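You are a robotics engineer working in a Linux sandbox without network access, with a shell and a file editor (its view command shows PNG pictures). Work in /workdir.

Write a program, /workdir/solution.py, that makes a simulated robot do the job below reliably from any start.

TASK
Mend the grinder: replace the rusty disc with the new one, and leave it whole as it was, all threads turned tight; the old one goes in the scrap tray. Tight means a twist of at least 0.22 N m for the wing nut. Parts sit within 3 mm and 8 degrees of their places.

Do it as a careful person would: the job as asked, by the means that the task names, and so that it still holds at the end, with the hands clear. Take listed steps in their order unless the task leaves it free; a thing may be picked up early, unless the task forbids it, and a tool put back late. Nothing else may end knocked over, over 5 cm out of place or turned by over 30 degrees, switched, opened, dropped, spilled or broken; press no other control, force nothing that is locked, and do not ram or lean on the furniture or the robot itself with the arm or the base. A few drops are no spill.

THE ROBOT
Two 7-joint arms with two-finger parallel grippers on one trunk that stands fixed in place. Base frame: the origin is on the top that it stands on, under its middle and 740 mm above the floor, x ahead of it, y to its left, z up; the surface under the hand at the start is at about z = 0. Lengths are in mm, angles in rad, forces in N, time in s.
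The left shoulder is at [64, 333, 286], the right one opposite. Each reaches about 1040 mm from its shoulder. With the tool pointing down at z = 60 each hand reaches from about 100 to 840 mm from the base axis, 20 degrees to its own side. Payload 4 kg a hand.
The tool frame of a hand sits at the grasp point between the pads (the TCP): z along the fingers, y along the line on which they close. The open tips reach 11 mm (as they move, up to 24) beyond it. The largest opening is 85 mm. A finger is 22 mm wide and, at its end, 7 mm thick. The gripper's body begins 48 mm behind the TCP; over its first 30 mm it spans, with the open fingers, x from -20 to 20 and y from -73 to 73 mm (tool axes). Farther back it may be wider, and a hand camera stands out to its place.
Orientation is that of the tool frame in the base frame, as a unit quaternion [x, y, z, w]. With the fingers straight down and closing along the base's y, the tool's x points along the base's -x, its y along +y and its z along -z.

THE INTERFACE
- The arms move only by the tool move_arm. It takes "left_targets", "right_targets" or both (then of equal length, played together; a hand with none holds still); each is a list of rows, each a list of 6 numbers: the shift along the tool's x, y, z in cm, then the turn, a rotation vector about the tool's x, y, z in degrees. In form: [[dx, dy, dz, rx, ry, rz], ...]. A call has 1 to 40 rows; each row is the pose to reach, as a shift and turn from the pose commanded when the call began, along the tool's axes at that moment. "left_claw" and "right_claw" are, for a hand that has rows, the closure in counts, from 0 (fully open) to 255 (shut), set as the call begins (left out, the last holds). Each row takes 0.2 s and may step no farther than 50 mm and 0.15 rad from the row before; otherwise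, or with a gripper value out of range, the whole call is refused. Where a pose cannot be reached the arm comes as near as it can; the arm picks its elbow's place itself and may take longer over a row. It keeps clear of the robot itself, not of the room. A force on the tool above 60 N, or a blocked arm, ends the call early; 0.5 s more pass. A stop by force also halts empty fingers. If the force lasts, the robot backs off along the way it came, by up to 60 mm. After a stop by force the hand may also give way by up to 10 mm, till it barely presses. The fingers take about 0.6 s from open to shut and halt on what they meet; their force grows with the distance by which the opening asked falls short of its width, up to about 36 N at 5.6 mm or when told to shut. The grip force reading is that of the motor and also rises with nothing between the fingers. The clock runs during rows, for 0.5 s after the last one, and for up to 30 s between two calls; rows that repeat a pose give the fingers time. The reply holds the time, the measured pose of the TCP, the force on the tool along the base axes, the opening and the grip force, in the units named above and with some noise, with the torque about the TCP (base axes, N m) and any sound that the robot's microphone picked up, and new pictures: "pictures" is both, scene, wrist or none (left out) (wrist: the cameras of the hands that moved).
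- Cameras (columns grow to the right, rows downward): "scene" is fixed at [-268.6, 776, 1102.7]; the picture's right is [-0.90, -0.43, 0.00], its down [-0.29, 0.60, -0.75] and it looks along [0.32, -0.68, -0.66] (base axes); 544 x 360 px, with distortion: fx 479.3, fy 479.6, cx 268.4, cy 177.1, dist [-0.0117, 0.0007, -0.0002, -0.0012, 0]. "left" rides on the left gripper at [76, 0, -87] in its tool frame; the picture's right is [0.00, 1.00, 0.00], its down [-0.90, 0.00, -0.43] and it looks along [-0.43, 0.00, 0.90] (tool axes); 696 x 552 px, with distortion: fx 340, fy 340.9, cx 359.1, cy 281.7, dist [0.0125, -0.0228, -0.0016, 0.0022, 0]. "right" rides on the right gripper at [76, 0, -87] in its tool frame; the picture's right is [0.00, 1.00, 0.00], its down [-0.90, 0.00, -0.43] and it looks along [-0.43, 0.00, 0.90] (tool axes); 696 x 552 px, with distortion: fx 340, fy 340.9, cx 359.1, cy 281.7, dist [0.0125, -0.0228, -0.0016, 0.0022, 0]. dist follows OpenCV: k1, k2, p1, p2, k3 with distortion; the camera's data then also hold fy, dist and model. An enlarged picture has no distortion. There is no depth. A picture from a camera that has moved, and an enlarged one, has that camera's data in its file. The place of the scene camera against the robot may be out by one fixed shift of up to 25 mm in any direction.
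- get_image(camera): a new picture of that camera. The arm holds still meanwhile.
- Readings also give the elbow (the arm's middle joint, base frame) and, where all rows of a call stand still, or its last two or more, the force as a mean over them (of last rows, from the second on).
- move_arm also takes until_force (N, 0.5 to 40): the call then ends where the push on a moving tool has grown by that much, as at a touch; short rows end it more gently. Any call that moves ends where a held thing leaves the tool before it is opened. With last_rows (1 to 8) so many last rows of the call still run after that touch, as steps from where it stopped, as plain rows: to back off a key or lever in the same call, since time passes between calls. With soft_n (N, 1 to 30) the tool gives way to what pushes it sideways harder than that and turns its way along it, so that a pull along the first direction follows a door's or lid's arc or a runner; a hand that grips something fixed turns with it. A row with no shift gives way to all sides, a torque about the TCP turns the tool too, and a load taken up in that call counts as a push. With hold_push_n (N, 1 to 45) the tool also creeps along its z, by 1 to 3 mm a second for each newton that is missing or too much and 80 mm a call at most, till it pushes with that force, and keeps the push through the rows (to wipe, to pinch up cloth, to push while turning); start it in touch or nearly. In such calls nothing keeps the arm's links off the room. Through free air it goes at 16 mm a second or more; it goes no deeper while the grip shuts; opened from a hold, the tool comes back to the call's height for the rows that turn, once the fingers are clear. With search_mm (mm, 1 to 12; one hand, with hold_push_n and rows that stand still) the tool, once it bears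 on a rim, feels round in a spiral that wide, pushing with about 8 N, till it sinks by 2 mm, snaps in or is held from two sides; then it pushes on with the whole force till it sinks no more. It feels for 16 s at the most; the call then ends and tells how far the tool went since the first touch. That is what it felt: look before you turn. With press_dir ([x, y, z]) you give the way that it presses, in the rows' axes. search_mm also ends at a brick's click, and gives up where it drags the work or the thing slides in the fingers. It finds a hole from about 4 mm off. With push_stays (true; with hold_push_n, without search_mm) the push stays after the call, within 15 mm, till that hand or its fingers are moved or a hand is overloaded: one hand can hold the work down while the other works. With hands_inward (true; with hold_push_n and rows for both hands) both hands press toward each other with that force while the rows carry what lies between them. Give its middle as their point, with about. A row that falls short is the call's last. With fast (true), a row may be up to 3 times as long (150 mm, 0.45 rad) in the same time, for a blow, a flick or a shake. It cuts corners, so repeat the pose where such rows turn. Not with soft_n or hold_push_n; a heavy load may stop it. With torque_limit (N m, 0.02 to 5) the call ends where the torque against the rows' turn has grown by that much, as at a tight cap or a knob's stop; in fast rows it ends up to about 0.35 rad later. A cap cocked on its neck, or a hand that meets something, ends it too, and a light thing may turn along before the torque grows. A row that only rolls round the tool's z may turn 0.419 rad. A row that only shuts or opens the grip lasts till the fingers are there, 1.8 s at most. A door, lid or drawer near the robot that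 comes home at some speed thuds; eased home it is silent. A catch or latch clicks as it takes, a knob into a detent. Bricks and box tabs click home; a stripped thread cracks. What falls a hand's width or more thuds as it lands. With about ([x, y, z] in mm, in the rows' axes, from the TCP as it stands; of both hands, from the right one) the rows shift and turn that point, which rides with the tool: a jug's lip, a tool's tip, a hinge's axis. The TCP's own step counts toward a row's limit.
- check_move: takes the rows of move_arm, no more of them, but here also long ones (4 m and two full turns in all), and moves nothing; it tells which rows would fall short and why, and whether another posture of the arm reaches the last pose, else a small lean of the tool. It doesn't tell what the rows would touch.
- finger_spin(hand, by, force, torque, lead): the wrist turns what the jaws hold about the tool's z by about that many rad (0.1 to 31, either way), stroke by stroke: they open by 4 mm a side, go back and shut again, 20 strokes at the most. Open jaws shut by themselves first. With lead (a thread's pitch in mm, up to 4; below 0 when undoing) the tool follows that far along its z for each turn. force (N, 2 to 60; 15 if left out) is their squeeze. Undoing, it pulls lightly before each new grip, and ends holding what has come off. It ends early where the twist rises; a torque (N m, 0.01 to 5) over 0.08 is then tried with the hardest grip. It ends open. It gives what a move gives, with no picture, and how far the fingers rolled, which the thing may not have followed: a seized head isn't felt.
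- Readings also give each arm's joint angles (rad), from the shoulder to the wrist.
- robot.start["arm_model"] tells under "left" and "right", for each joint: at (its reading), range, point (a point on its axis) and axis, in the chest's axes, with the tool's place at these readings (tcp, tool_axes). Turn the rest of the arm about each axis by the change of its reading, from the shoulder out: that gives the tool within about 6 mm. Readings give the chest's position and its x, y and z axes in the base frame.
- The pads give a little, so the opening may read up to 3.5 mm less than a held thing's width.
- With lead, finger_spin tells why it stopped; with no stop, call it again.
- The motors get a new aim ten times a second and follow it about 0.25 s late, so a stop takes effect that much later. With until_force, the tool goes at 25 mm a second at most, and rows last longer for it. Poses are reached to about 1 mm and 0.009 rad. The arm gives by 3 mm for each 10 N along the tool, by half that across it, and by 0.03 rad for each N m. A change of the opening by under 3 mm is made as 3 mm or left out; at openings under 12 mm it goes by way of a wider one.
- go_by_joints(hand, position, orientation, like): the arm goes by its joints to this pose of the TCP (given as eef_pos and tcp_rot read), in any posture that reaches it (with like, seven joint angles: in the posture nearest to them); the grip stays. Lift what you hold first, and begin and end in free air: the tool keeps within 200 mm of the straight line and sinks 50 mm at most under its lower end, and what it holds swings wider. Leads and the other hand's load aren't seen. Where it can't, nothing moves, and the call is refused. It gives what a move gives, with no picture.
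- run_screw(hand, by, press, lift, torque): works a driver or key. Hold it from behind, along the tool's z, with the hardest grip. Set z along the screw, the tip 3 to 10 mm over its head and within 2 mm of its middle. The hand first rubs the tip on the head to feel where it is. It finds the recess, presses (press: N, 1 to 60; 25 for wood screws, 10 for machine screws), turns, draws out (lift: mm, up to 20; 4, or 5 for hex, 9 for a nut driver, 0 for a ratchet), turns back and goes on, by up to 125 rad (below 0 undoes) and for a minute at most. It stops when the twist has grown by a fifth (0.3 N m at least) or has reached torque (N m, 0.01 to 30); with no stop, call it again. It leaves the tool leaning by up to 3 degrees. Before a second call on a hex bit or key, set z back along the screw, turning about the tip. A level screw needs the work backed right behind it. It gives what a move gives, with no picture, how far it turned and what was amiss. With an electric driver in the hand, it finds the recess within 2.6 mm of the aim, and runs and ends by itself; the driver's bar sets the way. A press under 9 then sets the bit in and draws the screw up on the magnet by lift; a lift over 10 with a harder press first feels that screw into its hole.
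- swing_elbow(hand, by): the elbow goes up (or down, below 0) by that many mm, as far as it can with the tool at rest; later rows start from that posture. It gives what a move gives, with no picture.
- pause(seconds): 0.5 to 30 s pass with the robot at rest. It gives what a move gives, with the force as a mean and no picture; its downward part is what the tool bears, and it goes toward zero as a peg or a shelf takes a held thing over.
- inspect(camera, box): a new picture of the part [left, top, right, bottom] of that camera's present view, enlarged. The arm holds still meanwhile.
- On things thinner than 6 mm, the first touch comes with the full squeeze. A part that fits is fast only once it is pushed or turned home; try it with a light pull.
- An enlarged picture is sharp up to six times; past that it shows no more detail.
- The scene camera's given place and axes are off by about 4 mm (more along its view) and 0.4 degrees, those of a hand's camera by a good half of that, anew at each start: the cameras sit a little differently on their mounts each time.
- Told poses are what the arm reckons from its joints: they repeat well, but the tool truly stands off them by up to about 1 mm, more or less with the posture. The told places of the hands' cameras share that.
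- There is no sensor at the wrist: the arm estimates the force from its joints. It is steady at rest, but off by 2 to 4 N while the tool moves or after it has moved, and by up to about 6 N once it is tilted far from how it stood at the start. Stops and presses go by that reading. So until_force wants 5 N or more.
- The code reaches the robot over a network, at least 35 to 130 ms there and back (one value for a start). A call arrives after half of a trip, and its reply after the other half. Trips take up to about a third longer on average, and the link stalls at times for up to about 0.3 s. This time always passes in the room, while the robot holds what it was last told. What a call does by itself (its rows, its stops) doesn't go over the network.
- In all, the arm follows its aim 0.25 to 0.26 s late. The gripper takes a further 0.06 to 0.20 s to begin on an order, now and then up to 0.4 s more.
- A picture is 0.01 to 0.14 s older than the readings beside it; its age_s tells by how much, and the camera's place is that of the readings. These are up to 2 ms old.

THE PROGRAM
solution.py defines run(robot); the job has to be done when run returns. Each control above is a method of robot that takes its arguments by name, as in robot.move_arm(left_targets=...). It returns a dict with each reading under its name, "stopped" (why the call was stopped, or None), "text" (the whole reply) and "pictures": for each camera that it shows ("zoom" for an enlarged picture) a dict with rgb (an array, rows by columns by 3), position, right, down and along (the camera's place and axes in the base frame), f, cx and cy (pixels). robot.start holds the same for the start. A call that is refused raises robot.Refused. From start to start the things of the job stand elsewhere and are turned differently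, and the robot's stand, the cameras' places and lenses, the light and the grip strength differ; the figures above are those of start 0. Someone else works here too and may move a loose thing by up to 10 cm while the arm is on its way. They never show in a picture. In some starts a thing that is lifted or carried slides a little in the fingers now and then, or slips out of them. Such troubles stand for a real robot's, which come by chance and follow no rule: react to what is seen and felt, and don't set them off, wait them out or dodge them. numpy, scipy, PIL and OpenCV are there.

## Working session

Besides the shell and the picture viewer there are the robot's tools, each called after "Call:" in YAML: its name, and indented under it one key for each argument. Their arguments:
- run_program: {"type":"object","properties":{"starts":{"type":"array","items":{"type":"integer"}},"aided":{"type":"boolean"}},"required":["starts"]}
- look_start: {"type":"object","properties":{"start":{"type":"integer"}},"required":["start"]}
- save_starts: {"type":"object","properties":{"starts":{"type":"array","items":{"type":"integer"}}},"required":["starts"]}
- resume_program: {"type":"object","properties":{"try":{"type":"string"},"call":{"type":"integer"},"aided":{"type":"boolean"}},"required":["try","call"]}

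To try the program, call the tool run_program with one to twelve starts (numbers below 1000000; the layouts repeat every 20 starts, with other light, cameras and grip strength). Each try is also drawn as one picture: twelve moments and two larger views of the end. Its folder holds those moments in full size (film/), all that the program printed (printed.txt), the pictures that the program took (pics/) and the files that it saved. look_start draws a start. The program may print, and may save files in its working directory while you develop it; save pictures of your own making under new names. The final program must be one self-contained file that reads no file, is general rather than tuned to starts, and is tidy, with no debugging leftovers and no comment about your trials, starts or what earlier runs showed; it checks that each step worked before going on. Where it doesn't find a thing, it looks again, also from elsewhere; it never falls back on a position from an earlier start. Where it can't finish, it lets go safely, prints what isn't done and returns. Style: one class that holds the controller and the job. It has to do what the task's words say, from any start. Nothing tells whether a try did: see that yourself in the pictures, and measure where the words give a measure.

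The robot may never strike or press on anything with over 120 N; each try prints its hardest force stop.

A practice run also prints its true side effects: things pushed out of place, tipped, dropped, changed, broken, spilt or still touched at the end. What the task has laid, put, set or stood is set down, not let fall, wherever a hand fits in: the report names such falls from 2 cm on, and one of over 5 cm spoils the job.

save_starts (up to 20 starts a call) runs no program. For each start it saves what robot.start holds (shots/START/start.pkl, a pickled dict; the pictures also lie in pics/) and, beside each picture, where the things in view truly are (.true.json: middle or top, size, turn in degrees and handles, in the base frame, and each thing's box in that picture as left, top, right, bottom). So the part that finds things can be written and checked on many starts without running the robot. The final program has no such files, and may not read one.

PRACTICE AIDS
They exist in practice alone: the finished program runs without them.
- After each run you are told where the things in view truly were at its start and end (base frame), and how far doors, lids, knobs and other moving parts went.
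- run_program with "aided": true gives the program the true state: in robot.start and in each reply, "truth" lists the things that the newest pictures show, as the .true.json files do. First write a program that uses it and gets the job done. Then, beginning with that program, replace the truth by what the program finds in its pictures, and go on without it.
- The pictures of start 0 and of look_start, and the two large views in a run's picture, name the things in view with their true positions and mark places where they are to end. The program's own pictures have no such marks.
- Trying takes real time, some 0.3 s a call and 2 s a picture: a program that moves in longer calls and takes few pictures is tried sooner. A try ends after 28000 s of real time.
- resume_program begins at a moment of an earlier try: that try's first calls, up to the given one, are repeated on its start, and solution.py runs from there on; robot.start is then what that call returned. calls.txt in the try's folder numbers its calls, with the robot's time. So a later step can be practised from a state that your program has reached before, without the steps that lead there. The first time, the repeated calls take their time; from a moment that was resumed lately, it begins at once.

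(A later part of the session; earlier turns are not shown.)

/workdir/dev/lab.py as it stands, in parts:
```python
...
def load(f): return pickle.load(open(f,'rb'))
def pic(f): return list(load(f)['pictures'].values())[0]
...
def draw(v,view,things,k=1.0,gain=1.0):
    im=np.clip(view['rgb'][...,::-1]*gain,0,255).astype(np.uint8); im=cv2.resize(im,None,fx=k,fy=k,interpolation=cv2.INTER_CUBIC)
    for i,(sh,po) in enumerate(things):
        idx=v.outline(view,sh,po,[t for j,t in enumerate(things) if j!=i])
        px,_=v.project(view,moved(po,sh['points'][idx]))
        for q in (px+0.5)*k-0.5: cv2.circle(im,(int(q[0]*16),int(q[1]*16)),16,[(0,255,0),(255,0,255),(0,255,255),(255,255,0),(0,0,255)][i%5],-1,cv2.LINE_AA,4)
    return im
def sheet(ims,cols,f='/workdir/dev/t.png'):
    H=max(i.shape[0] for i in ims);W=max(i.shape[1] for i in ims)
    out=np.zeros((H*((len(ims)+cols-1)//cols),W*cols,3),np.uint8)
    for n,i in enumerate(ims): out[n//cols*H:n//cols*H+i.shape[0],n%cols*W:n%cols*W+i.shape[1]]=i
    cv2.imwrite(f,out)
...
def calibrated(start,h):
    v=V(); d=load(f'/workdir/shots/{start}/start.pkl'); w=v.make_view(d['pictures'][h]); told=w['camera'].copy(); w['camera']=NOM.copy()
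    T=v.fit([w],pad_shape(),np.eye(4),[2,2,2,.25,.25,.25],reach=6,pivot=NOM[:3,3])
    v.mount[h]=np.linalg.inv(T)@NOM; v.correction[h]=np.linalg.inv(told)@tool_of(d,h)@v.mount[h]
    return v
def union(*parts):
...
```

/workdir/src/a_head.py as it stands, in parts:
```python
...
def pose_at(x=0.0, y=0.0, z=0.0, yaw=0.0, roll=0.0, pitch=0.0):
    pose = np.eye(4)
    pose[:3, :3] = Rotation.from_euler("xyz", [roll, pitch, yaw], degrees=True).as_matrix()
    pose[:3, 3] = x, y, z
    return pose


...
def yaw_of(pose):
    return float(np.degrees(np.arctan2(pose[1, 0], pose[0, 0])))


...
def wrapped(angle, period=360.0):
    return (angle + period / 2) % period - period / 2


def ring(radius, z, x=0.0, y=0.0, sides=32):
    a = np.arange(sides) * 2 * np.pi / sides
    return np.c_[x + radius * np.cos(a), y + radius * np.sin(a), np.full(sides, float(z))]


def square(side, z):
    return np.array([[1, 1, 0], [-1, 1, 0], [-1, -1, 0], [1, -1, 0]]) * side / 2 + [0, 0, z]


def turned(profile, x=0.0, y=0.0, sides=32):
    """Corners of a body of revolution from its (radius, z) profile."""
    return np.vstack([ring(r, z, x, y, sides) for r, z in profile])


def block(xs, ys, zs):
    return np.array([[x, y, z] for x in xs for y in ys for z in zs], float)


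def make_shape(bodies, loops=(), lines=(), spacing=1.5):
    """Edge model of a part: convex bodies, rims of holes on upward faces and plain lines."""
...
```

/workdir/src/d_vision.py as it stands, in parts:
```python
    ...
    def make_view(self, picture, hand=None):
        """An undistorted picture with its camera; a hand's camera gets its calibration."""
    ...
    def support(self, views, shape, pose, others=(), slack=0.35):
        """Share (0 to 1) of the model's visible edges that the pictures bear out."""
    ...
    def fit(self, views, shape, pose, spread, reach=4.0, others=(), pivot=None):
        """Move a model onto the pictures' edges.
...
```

View /workdir/dev/t.png

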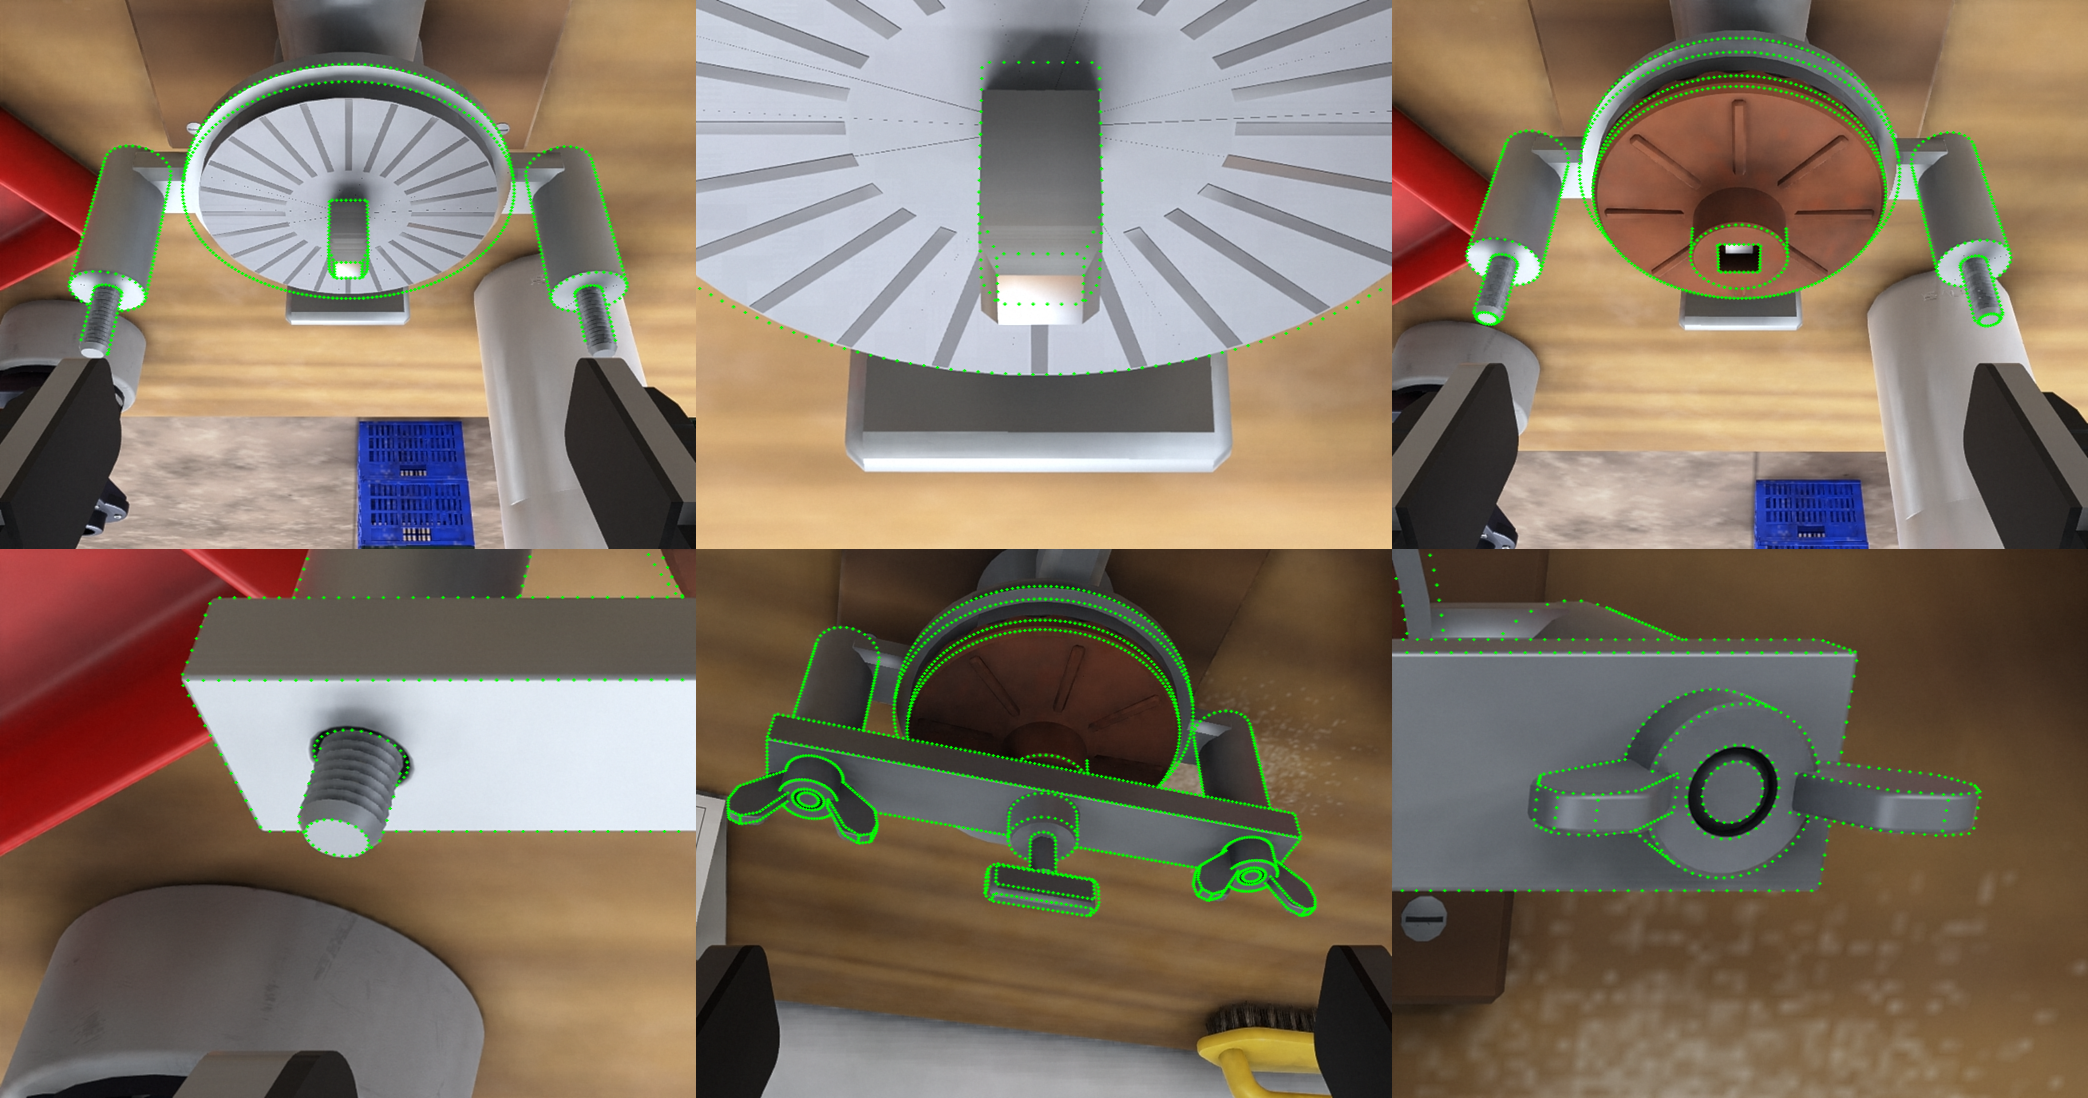

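```bash
cd /workdir/dev; cat > dims.py <<'EOF'
from lab import *
v=calibrated(1,'right')
P=dict(pl_r=47.5,pl_z=100.,pl_z0=92.,bw_r=52.,bw_z=92.,sh=12.,sh_z1=118.,sh_z=122.,sh_t=8.5,po_r=11.,po_z0=80.,po_z=130.,st_r=3.8,st_t=3.,st_z=151.,st_c=1.5,
 d_r=47.5,d_z0=2.,d_z1=7.,d_z2=16.,h_r=15.,h_z=28.,sq=13.,
 b_l=86.,b_w=12.,b_t=11.,b_h=4.8,bo_r=11.,bo_z=21.,sm_r=4.,t_l=17.,t_w=4.,t_z0=35.,t_z1=46.,t_c=2.,
 n_r=8.5,n_z=10.,n_h=4.5,w_t=1.9,w0x=5.6,w1z=2.,w2x=19.5,w2z=11.,w3x=21.,w3z=16.5,w4x=20.,w4z=20.5,w5x=16.5,w5z=21.8,w6x=12.,w6z=19.5)
if glob.glob('dims.json'): P=json.load(open('dims.json'))
def frame(p):
    b=[turned([(p['pl_r'],p['pl_z0']),(p['pl_r'],p['pl_z'])],sides=64),turned([(p['bw_r'],p['bw_z']-.2),(p['bw_r'],p['bw_z'])],sides=64),np.vstack([square(p['sh'],p['pl_z']),square(p['sh'],p['sh_z1']),square(p['sh_t'],p['sh_z'])])]
    for x in (72,-72): b+=[turned([(p['po_r'],p['po_z0']),(p['po_r'],p['po_z'])],x),turned([(p['st_r'],130),(p['st_r'],p['st_z']-p['st_c']),(p['st_t'],p['st_z'])],x,sides=24)]
    return make_shape(b)
def disc(p): return make_shape([turned([(p['d_r'],p['d_z0']),(p['d_r'],p['d_z1']),(p['h_r'],p['d_z2'])],sides=64),turned([(p['h_r'],p['d_z2']),(p['h_r'],p['h_z'])],sides=48)],[square(p['sq'],p['h_z'])])
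def bridge(p):
    l,w,a,b,c=p['t_l'],p['t_w'],p['t_z0'],p['t_z1'],p['t_c']
    h=np.vstack([block((-l,l),(c-w,w-c),(a+c,b-c)),block((c-l,l-c),(-w,w),(a+c,b-c)),block((c-l,l-c),(c-w,w-c),(a,b))])
    return make_shape([block((-p['b_l'],p['b_l']),(-p['b_w'],p['b_w']),(0,p['b_t'])),turned([(p['bo_r'],p['b_t']),(p['bo_r'],p['bo_z'])]),turned([(p['sm_r'],p['bo_z']),(p['sm_r'],36)],sides=16),h],[ring(p['b_h'],p['b_t'],s*72) for s in (1,-1)])
def nut(p):
    wing=[(p['w0x'],3),(8.5,p['w1z'])]+[(p[f'w{k}x'],p[f'w{k}z']) for k in range(2,7)]+[(p['w0x'],10)]
    return make_shape([turned([(p['n_r'],0),(p['n_r'],p['n_z'])])]+[np.array([[s*x,y,z] for x,z in wing for y in (-p['w_t'],p['w_t'])]) for s in (1,-1)],[ring(p['n_h'],p['n_z'])],spacing=1.)
G=pose_at(260,-200,0,-90); I=np.eye(4)
L0=[('f',I)];L1=L0+[('d',pose_at(z=100))];L2=L1+[('b',pose_at(z=130))];L3=L2+[('n',pose_at(x,0,141)) for x in (72,-72)]
a,b='002_start1/','004_start1/'
groups=[([a+'a_z',a+'a_z1',a+'a_z2',a+'a_z3'],L3,G,85),([a+'b_z'],L3,G,85),([a+'c_z'],L3,G,85),([a+'d_z'],L3,G,85),([a+'e_z'],[('d',I)],pose_at(299,-436,0,-5),85),
([b+'nonuts',b+'stud_a'],L2,G,85),([b+'nonuts2',b+'stud_b'],L2,G,85),([b+'nobridge',b+'hub_a'],L1,G,85),([b+'nobridge2'],L1,G,85),([b+'bare',b+'shaft_a'],L0,G,85),([b+'bare2',b+'shaft_b',b+'stud_c'],L0,G,85),
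([b+'br0'],L2,G,52),([b+'rd0'],L1,G,52),([b+'set0'],[('n',I)],pose_at(450,-131,0,5),55),([b+'tnut'],[('n',I)],pose_at(450,-131,0,5),85),([b+'tbridge'],[('b',I)],pose_at(520,-201,0,90),85),(['003_start1/h0'],L3,G,55)]
gs=[]
for fs,L,T,o in groups:
    v.open=o; gs.append([[v.make_view(pic(f'/workdir/runs/{f}.pkl'),'right') for f in fs],L,T,T])
mk={'f':frame,'d':disc,'b':bridge,'n':nut}
def owner(k): return 'n' if k[0] in 'nw' else 'd' if k[:2] in('d_','h_','sq') else 'b' if k[:2] in ('b_','bo','sm','t_') else 'f'
S={k:f(P) for k,f in mk.items()}
def total(kind,sh,slack):
    t=0
    for views,L,T0,T in gs:
        for i,(k,po) in enumerate(L):
            if k==kind: t+=sum(v.support([w],sh,T@po,[(S[k2],T@p2) for j,(k2,p2) in enumerate(L) if j!=i],slack) for w in views)
    return t
for it,step in enumerate(json.loads(sys.argv[1])):
    for g in gs: g[3]=v.fit(g[0],union(*[(S[k],po) for k,po in g[1]]),g[2],[1,1,.4,.1,.1,.5],reach=2.5)
    for key in P:
        if key in ('b_l','b_w','b_t','h_z','po_z','d_r'): continue
        k=owner(key); opts=[dict(P,**{key:round(P[key]+d*step,2)}) for d in (0,-1,1)]
        sc=[total(k,mk[k](q),max(.15,step*.6)) for q in opts]; P=opts[int(np.argmax(np.array(sc)+[.003,0,0]))]; S[k]=mk[k](P)
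    json.dump(P,open('dims.json','w'))
print(P)
for g,gg in zip(gs,groups):
    sh=union(*[(S[k],po) for k,po in g[1]]); g[3]=v.fit(g[0],sh,g[2],[2,2,1,.2,.2,1],reach=2.5)
    print(gg[0][0],g[3][:3,3]-g[2][:3,3],round(wrapped(yaw_of(g[3])-yaw_of(g[2])),2),round(v.support(g[0],sh,g[3]),2))
sheet([draw(v,gs[i][0][j],[(S[k],gs[i][3]@po) for k,po in gs[i][1]],.8) for i,j in ((10,0),(10,1),(4,0),(12,0),(13,0),(11,0))],3)
EOF
time python3 dims.py "[1,1,0.5,0.5,0.25,0.25,0.12]"
```

```text
{'pl_r': 48.0, 'pl_z': 100.12, 'pl_z0': 93.0, 'bw_r': 53.0, 'bw_z': 93.38, 'sh': 11.75, 'sh_z1': 119.25, 'sh_z': 122.25, 'sh_t': 8.5, 'po_r': 11.0, 'po_z0': 80.5, 'po_z': 130.0, 'st_r': 3.93, 'st_t': 3.0, 'st_z': 151.12, 'st_c': 1.38, 'd_r': 47.5, 'd_z0': 0.12, 'd_z1': 7.5, 'd_z2': 13.38, 'h_r': 15.0, 'h_z': 28.0, 'sq': 12.75, 'b_l': 86.0, 'b_w': 12.0, 'b_t': 11.0, 'b_h': 4.8, 'bo_r': 10.0, 'bo_z': 22.12, 'sm_r': 3.88, 't_l': 16.0, 't_w': 3.0, 't_z0': 34.0, 't_z1': 46.0, 't_c': 1.75, 'n_r': 7.88, 'n_z': 10.12, 'n_h': 4.37, 'w_t': 1.78, 'w0x': 6.23, 'w1z': 0.38, 'w2x': 18.87, 'w2z': 10.5, 'w3x': 20.87, 'w3z': 13.88, 'w4x': 20.0, 'w4z': 19.37, 'w5x': 18.25, 'w5z': 21.42, 'w6x': 11.0, 'w6z': 20.5}
002_start1/a_z [ 0.02 -0.07 -0.37] 0.03 0.82
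002_start1/b_z [ 0.25  0.09 -0.3 ] 0.04 0.87
002_start1/c_z [-0.07 -0.16 -0.21] -0.02 0.76
002_start1/d_z [ 0.06 -0.   -0.19] -0.05 0.77
002_start1/e_z [-2.53  2.13  1.55] 0.64 0.74
004_start1/nonuts [ 0.17  0.33 -0.74] 0.07 0.81
004_start1/nonuts2 [ 0.72  0.18 -0.51] 0.08 0.78
004_start1/nobridge [ 0.07  0.56 -0.19] 0.01 0.82
004_start1/nobridge2 [ 0.79  0.37 -0.22] -0.0 0.75
004_start1/bare [ 0.02  0.68 -0.42] -0.01 0.85
004_start1/bare2 [-0.2   0.34 -0.11] 0.07 0.9
004_start1/br0 [-0.06  0.77 -0.25] 0.1 0.88
004_start1/rd0 [-0.1   1.48 -0.28] -0.01 0.86
004_start1/set0 [0.13 0.66 0.22] 0.37 0.92
004_start1/tnut [-0.08  0.65 -0.12] 0.07 0.92
004_start1/tbridge [-0.    0.66 -0.9 ] 0.0 0.91
003_start1/h0 [ 0.4  -0.09  0.12] 0.25 0.89
real	1m53.355s
user	2m3.173s
sys	0m0.768s
```

View /workdir/dev/t.png

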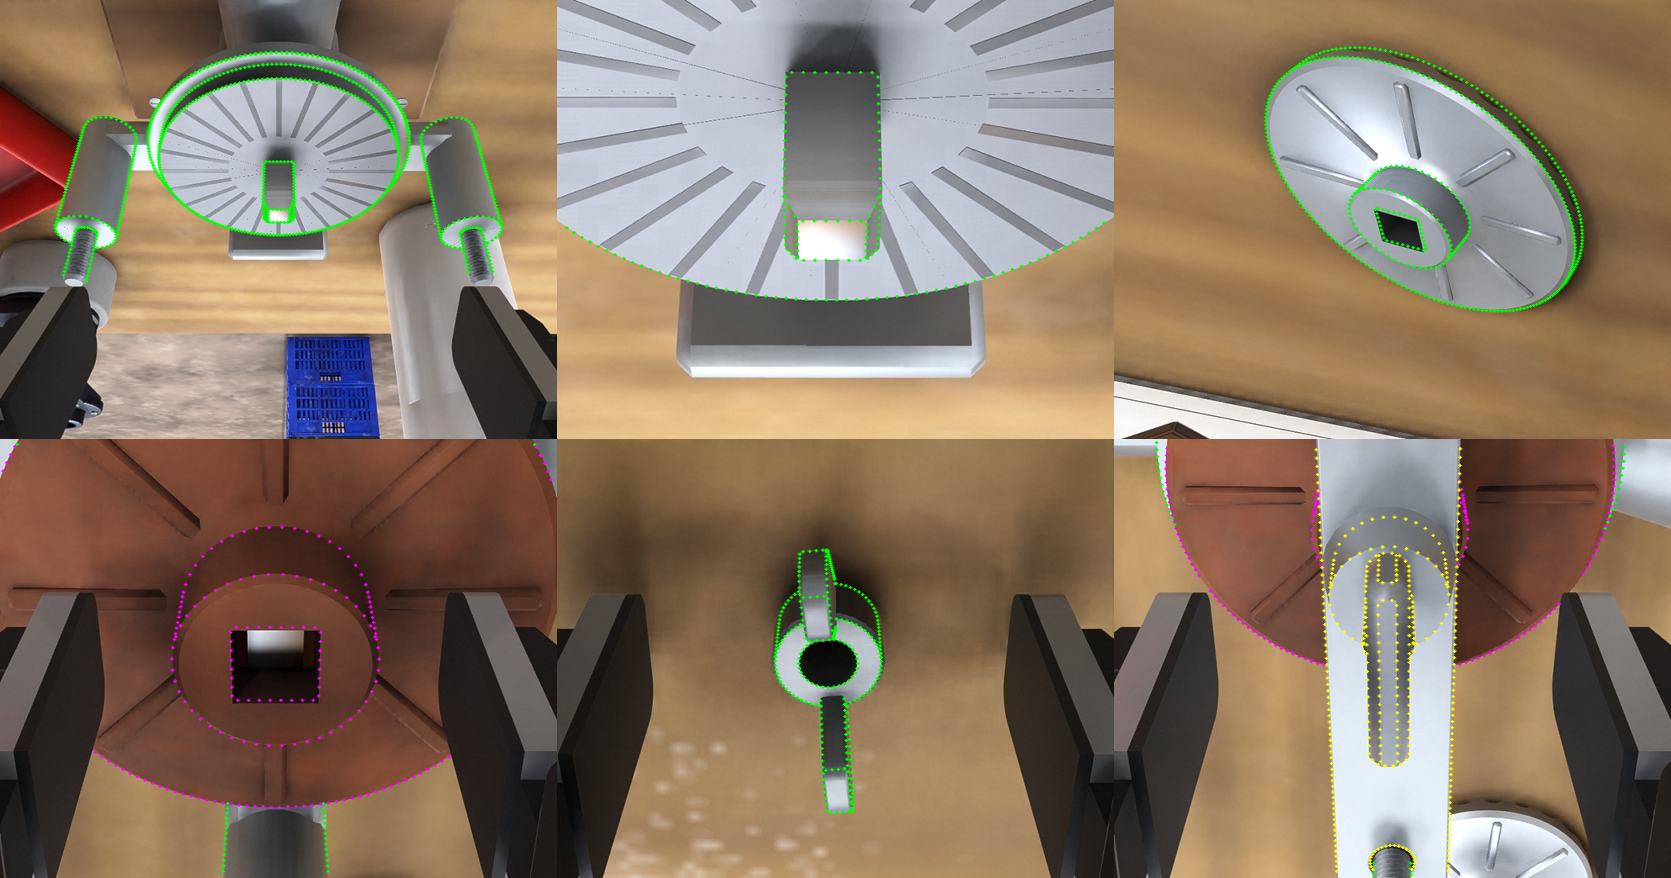

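```bash
cd /workdir && ls -la . src dev && cat src/a_head.py src/b_models.py
```

```text
.:
total 44
drwxr-xr-x  8 agent agent 4096 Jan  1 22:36 .
drwxr-xr-x 22 root  root  4096 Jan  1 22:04 ..
drwxr-xr-x  2 agent agent 4096 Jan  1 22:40 dev
drwxr-xr-x  2 agent agent 4096 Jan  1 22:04 pics
drwxr-xr-x 19 agent agent 4096 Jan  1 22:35 runs
drwxr-xr-x 42 agent agent 4096 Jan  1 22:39 shots
-rw-r--r--  1 agent agent 4895 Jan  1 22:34 solution.py
drwxr-xr-x  2 agent agent 4096 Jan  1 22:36 src
drwxr-xr-x  3 agent agent 4096 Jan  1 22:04 start0

dev:
total 16600
drwxr-xr-x 2 agent agent    4096 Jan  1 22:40 .
drwxr-xr-x 8 agent agent    4096 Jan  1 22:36 ..
-rw-r--r-- 1 agent agent    4350 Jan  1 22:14 base.py
-rw-r--r-- 1 agent agent    2416 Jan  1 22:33 col.py
-rw-r--r-- 1 agent agent     703 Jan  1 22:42 dims.json
-rw-r--r-- 1 agent agent    4179 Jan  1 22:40 dims.py
-rw-r--r-- 1 agent agent    2585 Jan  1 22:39 lab.py
-rw-r--r-- 1 agent agent     778 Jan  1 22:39 ov.py
-rw-r--r-- 1 agent agent    1623 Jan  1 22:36 pads.py
-rw-r--r-- 1 agent agent    1461 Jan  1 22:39 pads2.py
-rw-r--r-- 1 agent agent 2771197 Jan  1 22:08 scenes0.png
-rw-r--r-- 1 agent agent 2847459 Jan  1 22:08 scenes1.png
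-rw-r--r-- 1 agent agent 1854577 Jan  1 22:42 t.png
-rw-r--r-- 1 agent agent 2630119 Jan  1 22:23 t2.png
-rw-r--r-- 1 agent agent     479 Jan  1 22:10 tile.py
-rw-r--r-- 1 agent agent 3407276 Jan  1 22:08 wrists0.png
-rw-r--r-- 1 agent agent 3421384 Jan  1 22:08 wrists1.png

src:
total 24
drwxr-xr-x 2 agent agent 4096 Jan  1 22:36 .
drwxr-xr-x 8 agent agent 4096 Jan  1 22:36 ..
-rw-r--r-- 1 agent agent 3344 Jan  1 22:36 a_head.py
-rw-r--r-- 1 agent agent 3153 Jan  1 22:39 b_models.py
-rw-r--r-- 1 agent agent 8022 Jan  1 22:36 d_vision.py
"""Mend the hand grinder: swap its rusty disc for the new one and build it up again.

Lengths are in mm and angles in degrees. A pose is a 4 x 4 matrix in the base frame.
A part's frame lies in the middle of its foot, with z up and x along its length.
"""
import cv2
import numpy as np
from scipy import ndimage
from scipy.spatial import ConvexHull
from scipy.spatial.transform import Rotation


# ---------------------------------------------------------------- geometry

def pose_at(x=0.0, y=0.0, z=0.0, yaw=0.0, roll=0.0, pitch=0.0):
    pose = np.eye(4)
    pose[:3, :3] = Rotation.from_euler("xyz", [roll, pitch, yaw], degrees=True).as_matrix()
    pose[:3, 3] = x, y, z
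    return pose


def moved(pose, points):
    return np.asarray(points, float) @ pose[:3, :3].T + pose[:3, 3]


def shifted(pose, x=0.0, y=0.0, z=0.0):
    return pose_at(x, y, z) @ pose


def yaw_of(pose):
    return float(np.degrees(np.arctan2(pose[1, 0], pose[0, 0])))


def tilt_of(pose):
    return float(np.degrees(np.arccos(np.clip(pose[2, 2], -1, 1))))


def wrapped(angle, period=360.0):
    return (angle + period / 2) % period - period / 2


def ring(radius, z, x=0.0, y=0.0, sides=32):
    a = np.arange(sides) * 2 * np.pi / sides
    return np.c_[x + radius * np.cos(a), y + radius * np.sin(a), np.full(sides, float(z))]


def square(side, z):
    return np.array([[1, 1, 0], [-1, 1, 0], [-1, -1, 0], [1, -1, 0]]) * side / 2 + [0, 0, z]


def turned(profile, x=0.0, y=0.0, sides=32):
    """Corners of a body of revolution from its (radius, z) profile."""
    return np.vstack([ring(r, z, x, y, sides) for r, z in profile])


def block(xs, ys, zs):
    return np.array([[x, y, z] for x in xs for y in ys for z in zs], float)


def make_shape(bodies, loops=(), lines=(), spacing=1.5):
    """Edge model of a part: convex bodies, rims of holes on upward faces and plain lines."""
    edges, planes = [], []
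    for corners in bodies:
        hull = ConvexHull(corners)
        planes.append(np.unique(np.round(hull.equations, 6), axis=0))
        normals = hull.equations[:, :3]
        for face, neighbours in enumerate(hull.neighbors):
            for k, other in enumerate(neighbours):
                if other > face and normals[face] @ normals[other] < 0.9999:
                    a, b = corners[np.delete(hull.simplices[face], k)]
                    edges.append((a, b, normals[face], normals[other],
                                  normals[face] @ normals[other] < 0.8, 1.0))
    up = np.array([0.0, 0.0, 1.0])
    for loop in loops:
        edges += [(a, b, up, up, True, 2.0) for a, b in zip(loop, np.roll(loop, -1, axis=0))]
    edges += [(np.array(a, float), np.array(b, float), 0 * up, 0 * up, True, 1.0) for a, b in lines]
    samples = []
    for a, b, one, other, sharp, weight in edges:
        length = np.linalg.norm(b - a)
        count = max(1, round(length / spacing))
        for k in range(count):
            samples.append([*(a + (b - a) * (k + 0.5) / count), *(b - a) / length, *one, *other,
                            sharp, weight * length / count])
    samples = np.array(samples)
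    return {"bodies": list(bodies), "planes": planes, "points": samples[:, :3],
            "tangents": samples[:, 3:6], "one": samples[:, 6:9], "other": samples[:, 9:12],
            "sharp": samples[:, 12] > 0, "weights": samples[:, 13]}


# ---------------------------------------------------------------- the parts

STUD_X = 72.0
STUD_TOP = 151.0
DISC_Z = 100.0
BRIDGE_Z = 130.0
NUT_Z = 141.0
PITCH = 1.25


def nut_shape():
    wing = [(5.6, 3.0), (8.5, 2.0), (19.5, 11.0), (21.0, 16.5), (20.0, 20.5), (16.5, 21.8),
            (12.0, 19.5), (5.6, 10.0)]
    wings = [np.array([[s * x, y, z] for x, z in wing for y in (-1.9, 1.9)]) for s in (1, -1)]
    return make_shape([turned([(8.5, 0), (8.5, 10)])] + wings, [ring(4.6, 10)], spacing=1.0)


def bridge_shape():
    bar = block((-86, 86), (-12, 12), (0, 11))
    boss = turned([(11, 11), (11, 21)])
    stem = turned([(4, 21), (4, 36)], sides=16)
    handle = np.vstack([block((-17, 17), (-2, 2), (37, 44)), block((-15, 15), (-4, 4), (37, 44)),
                        block((-15, 15), (-2, 2), (35, 46))])
    return make_shape([bar, boss, stem, handle], [ring(4.6, 11, s * STUD_X) for s in (1, -1)])


def disc_shape():
    plate = turned([(47.5, 2), (47.5, 7), (15, 16)], sides=64)
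    return make_shape([plate, turned([(15, 15), (15, 28)], sides=48)], [square(13, 28)])


def frame_shape():
    """The grinder without its disc, bridge and nuts."""
    bodies = [turned([(53, 92), (53, 99)], sides=64),
              np.vstack([square(12, 99), square(12, 118), square(8.5, 122)])]
    for x in (STUD_X, -STUD_X):
        bodies.append(turned([(11, 80), (11, BRIDGE_Z)], x))
        bodies.append(turned([(4, BRIDGE_Z), (4, STUD_TOP - 1.5), (3, STUD_TOP)], x, sides=24))
    return make_shape(bodies)


def pad_shape(inner=42.5, face=(44.0, 49.0), root=-26.5, tip=11.0, lip=(10.0, 8.9)):
    """Straight edges of the fully open finger pads, in the tool frame."""
    lines = []
    for s in (1, -1):
        lines += [((11, s * face[0], root + 1), (11, s * face[0], tip - 6)),
                  ((11, s * face[1], root + 1), (11, s * face[1], tip - 6)),
                  ((11, s * (face[0] + 0.7), root), (11, s * (face[1] - 0.7), root)),
                  ((-11, s * inner, root + 4), (-11, s * inner, tip - 7)),
                  ((-5, s * inner, tip), (5, s * inner, tip)),
                  ((lip[0], s * (inner + 1.5), lip[1]), (lip[0], s * (face[1] - 0.7), lip[1]))]
    return make_shape([], lines=lines, spacing=0.8)


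def tip_reach(opening):
    """How far the finger tips stand beyond the TCP at this opening."""
    return 24.35 - 57.15 + np.sqrt(57.15 ** 2 - (opening / 2 - 5.8) ** 2)


def finger_bodies(opening):
    """Convex hulls of the fingers and the palm in the tool frame."""
    half, tip = opening / 2, tip_reach(opening)
    bodies = [block((-38, 38), (-40, 40), (-140, -66))]
    for s in (1, -1):
        pad = block((-11.5, 11.5), (s * half, s * (half + 8)), (tip - 38, tip + 0.3))
        back = block((-8, 8), (s * (half + 7), s * (half + 14)), (tip - 38, tip - 8))
        link = np.vstack([block((-15, 15), (s * (half + 2), s * (half + 20)), (tip - 48, tip - 33)),
                          block((-20, 20), (s * 6, s * 45), (-80, -62)),
                          block((-10, 10), (s * (half + 36), s * (half * 0.3 + 64)), (tip - 75, tip - 55))])
        bodies += [pad, back, link]
    return bodies
```

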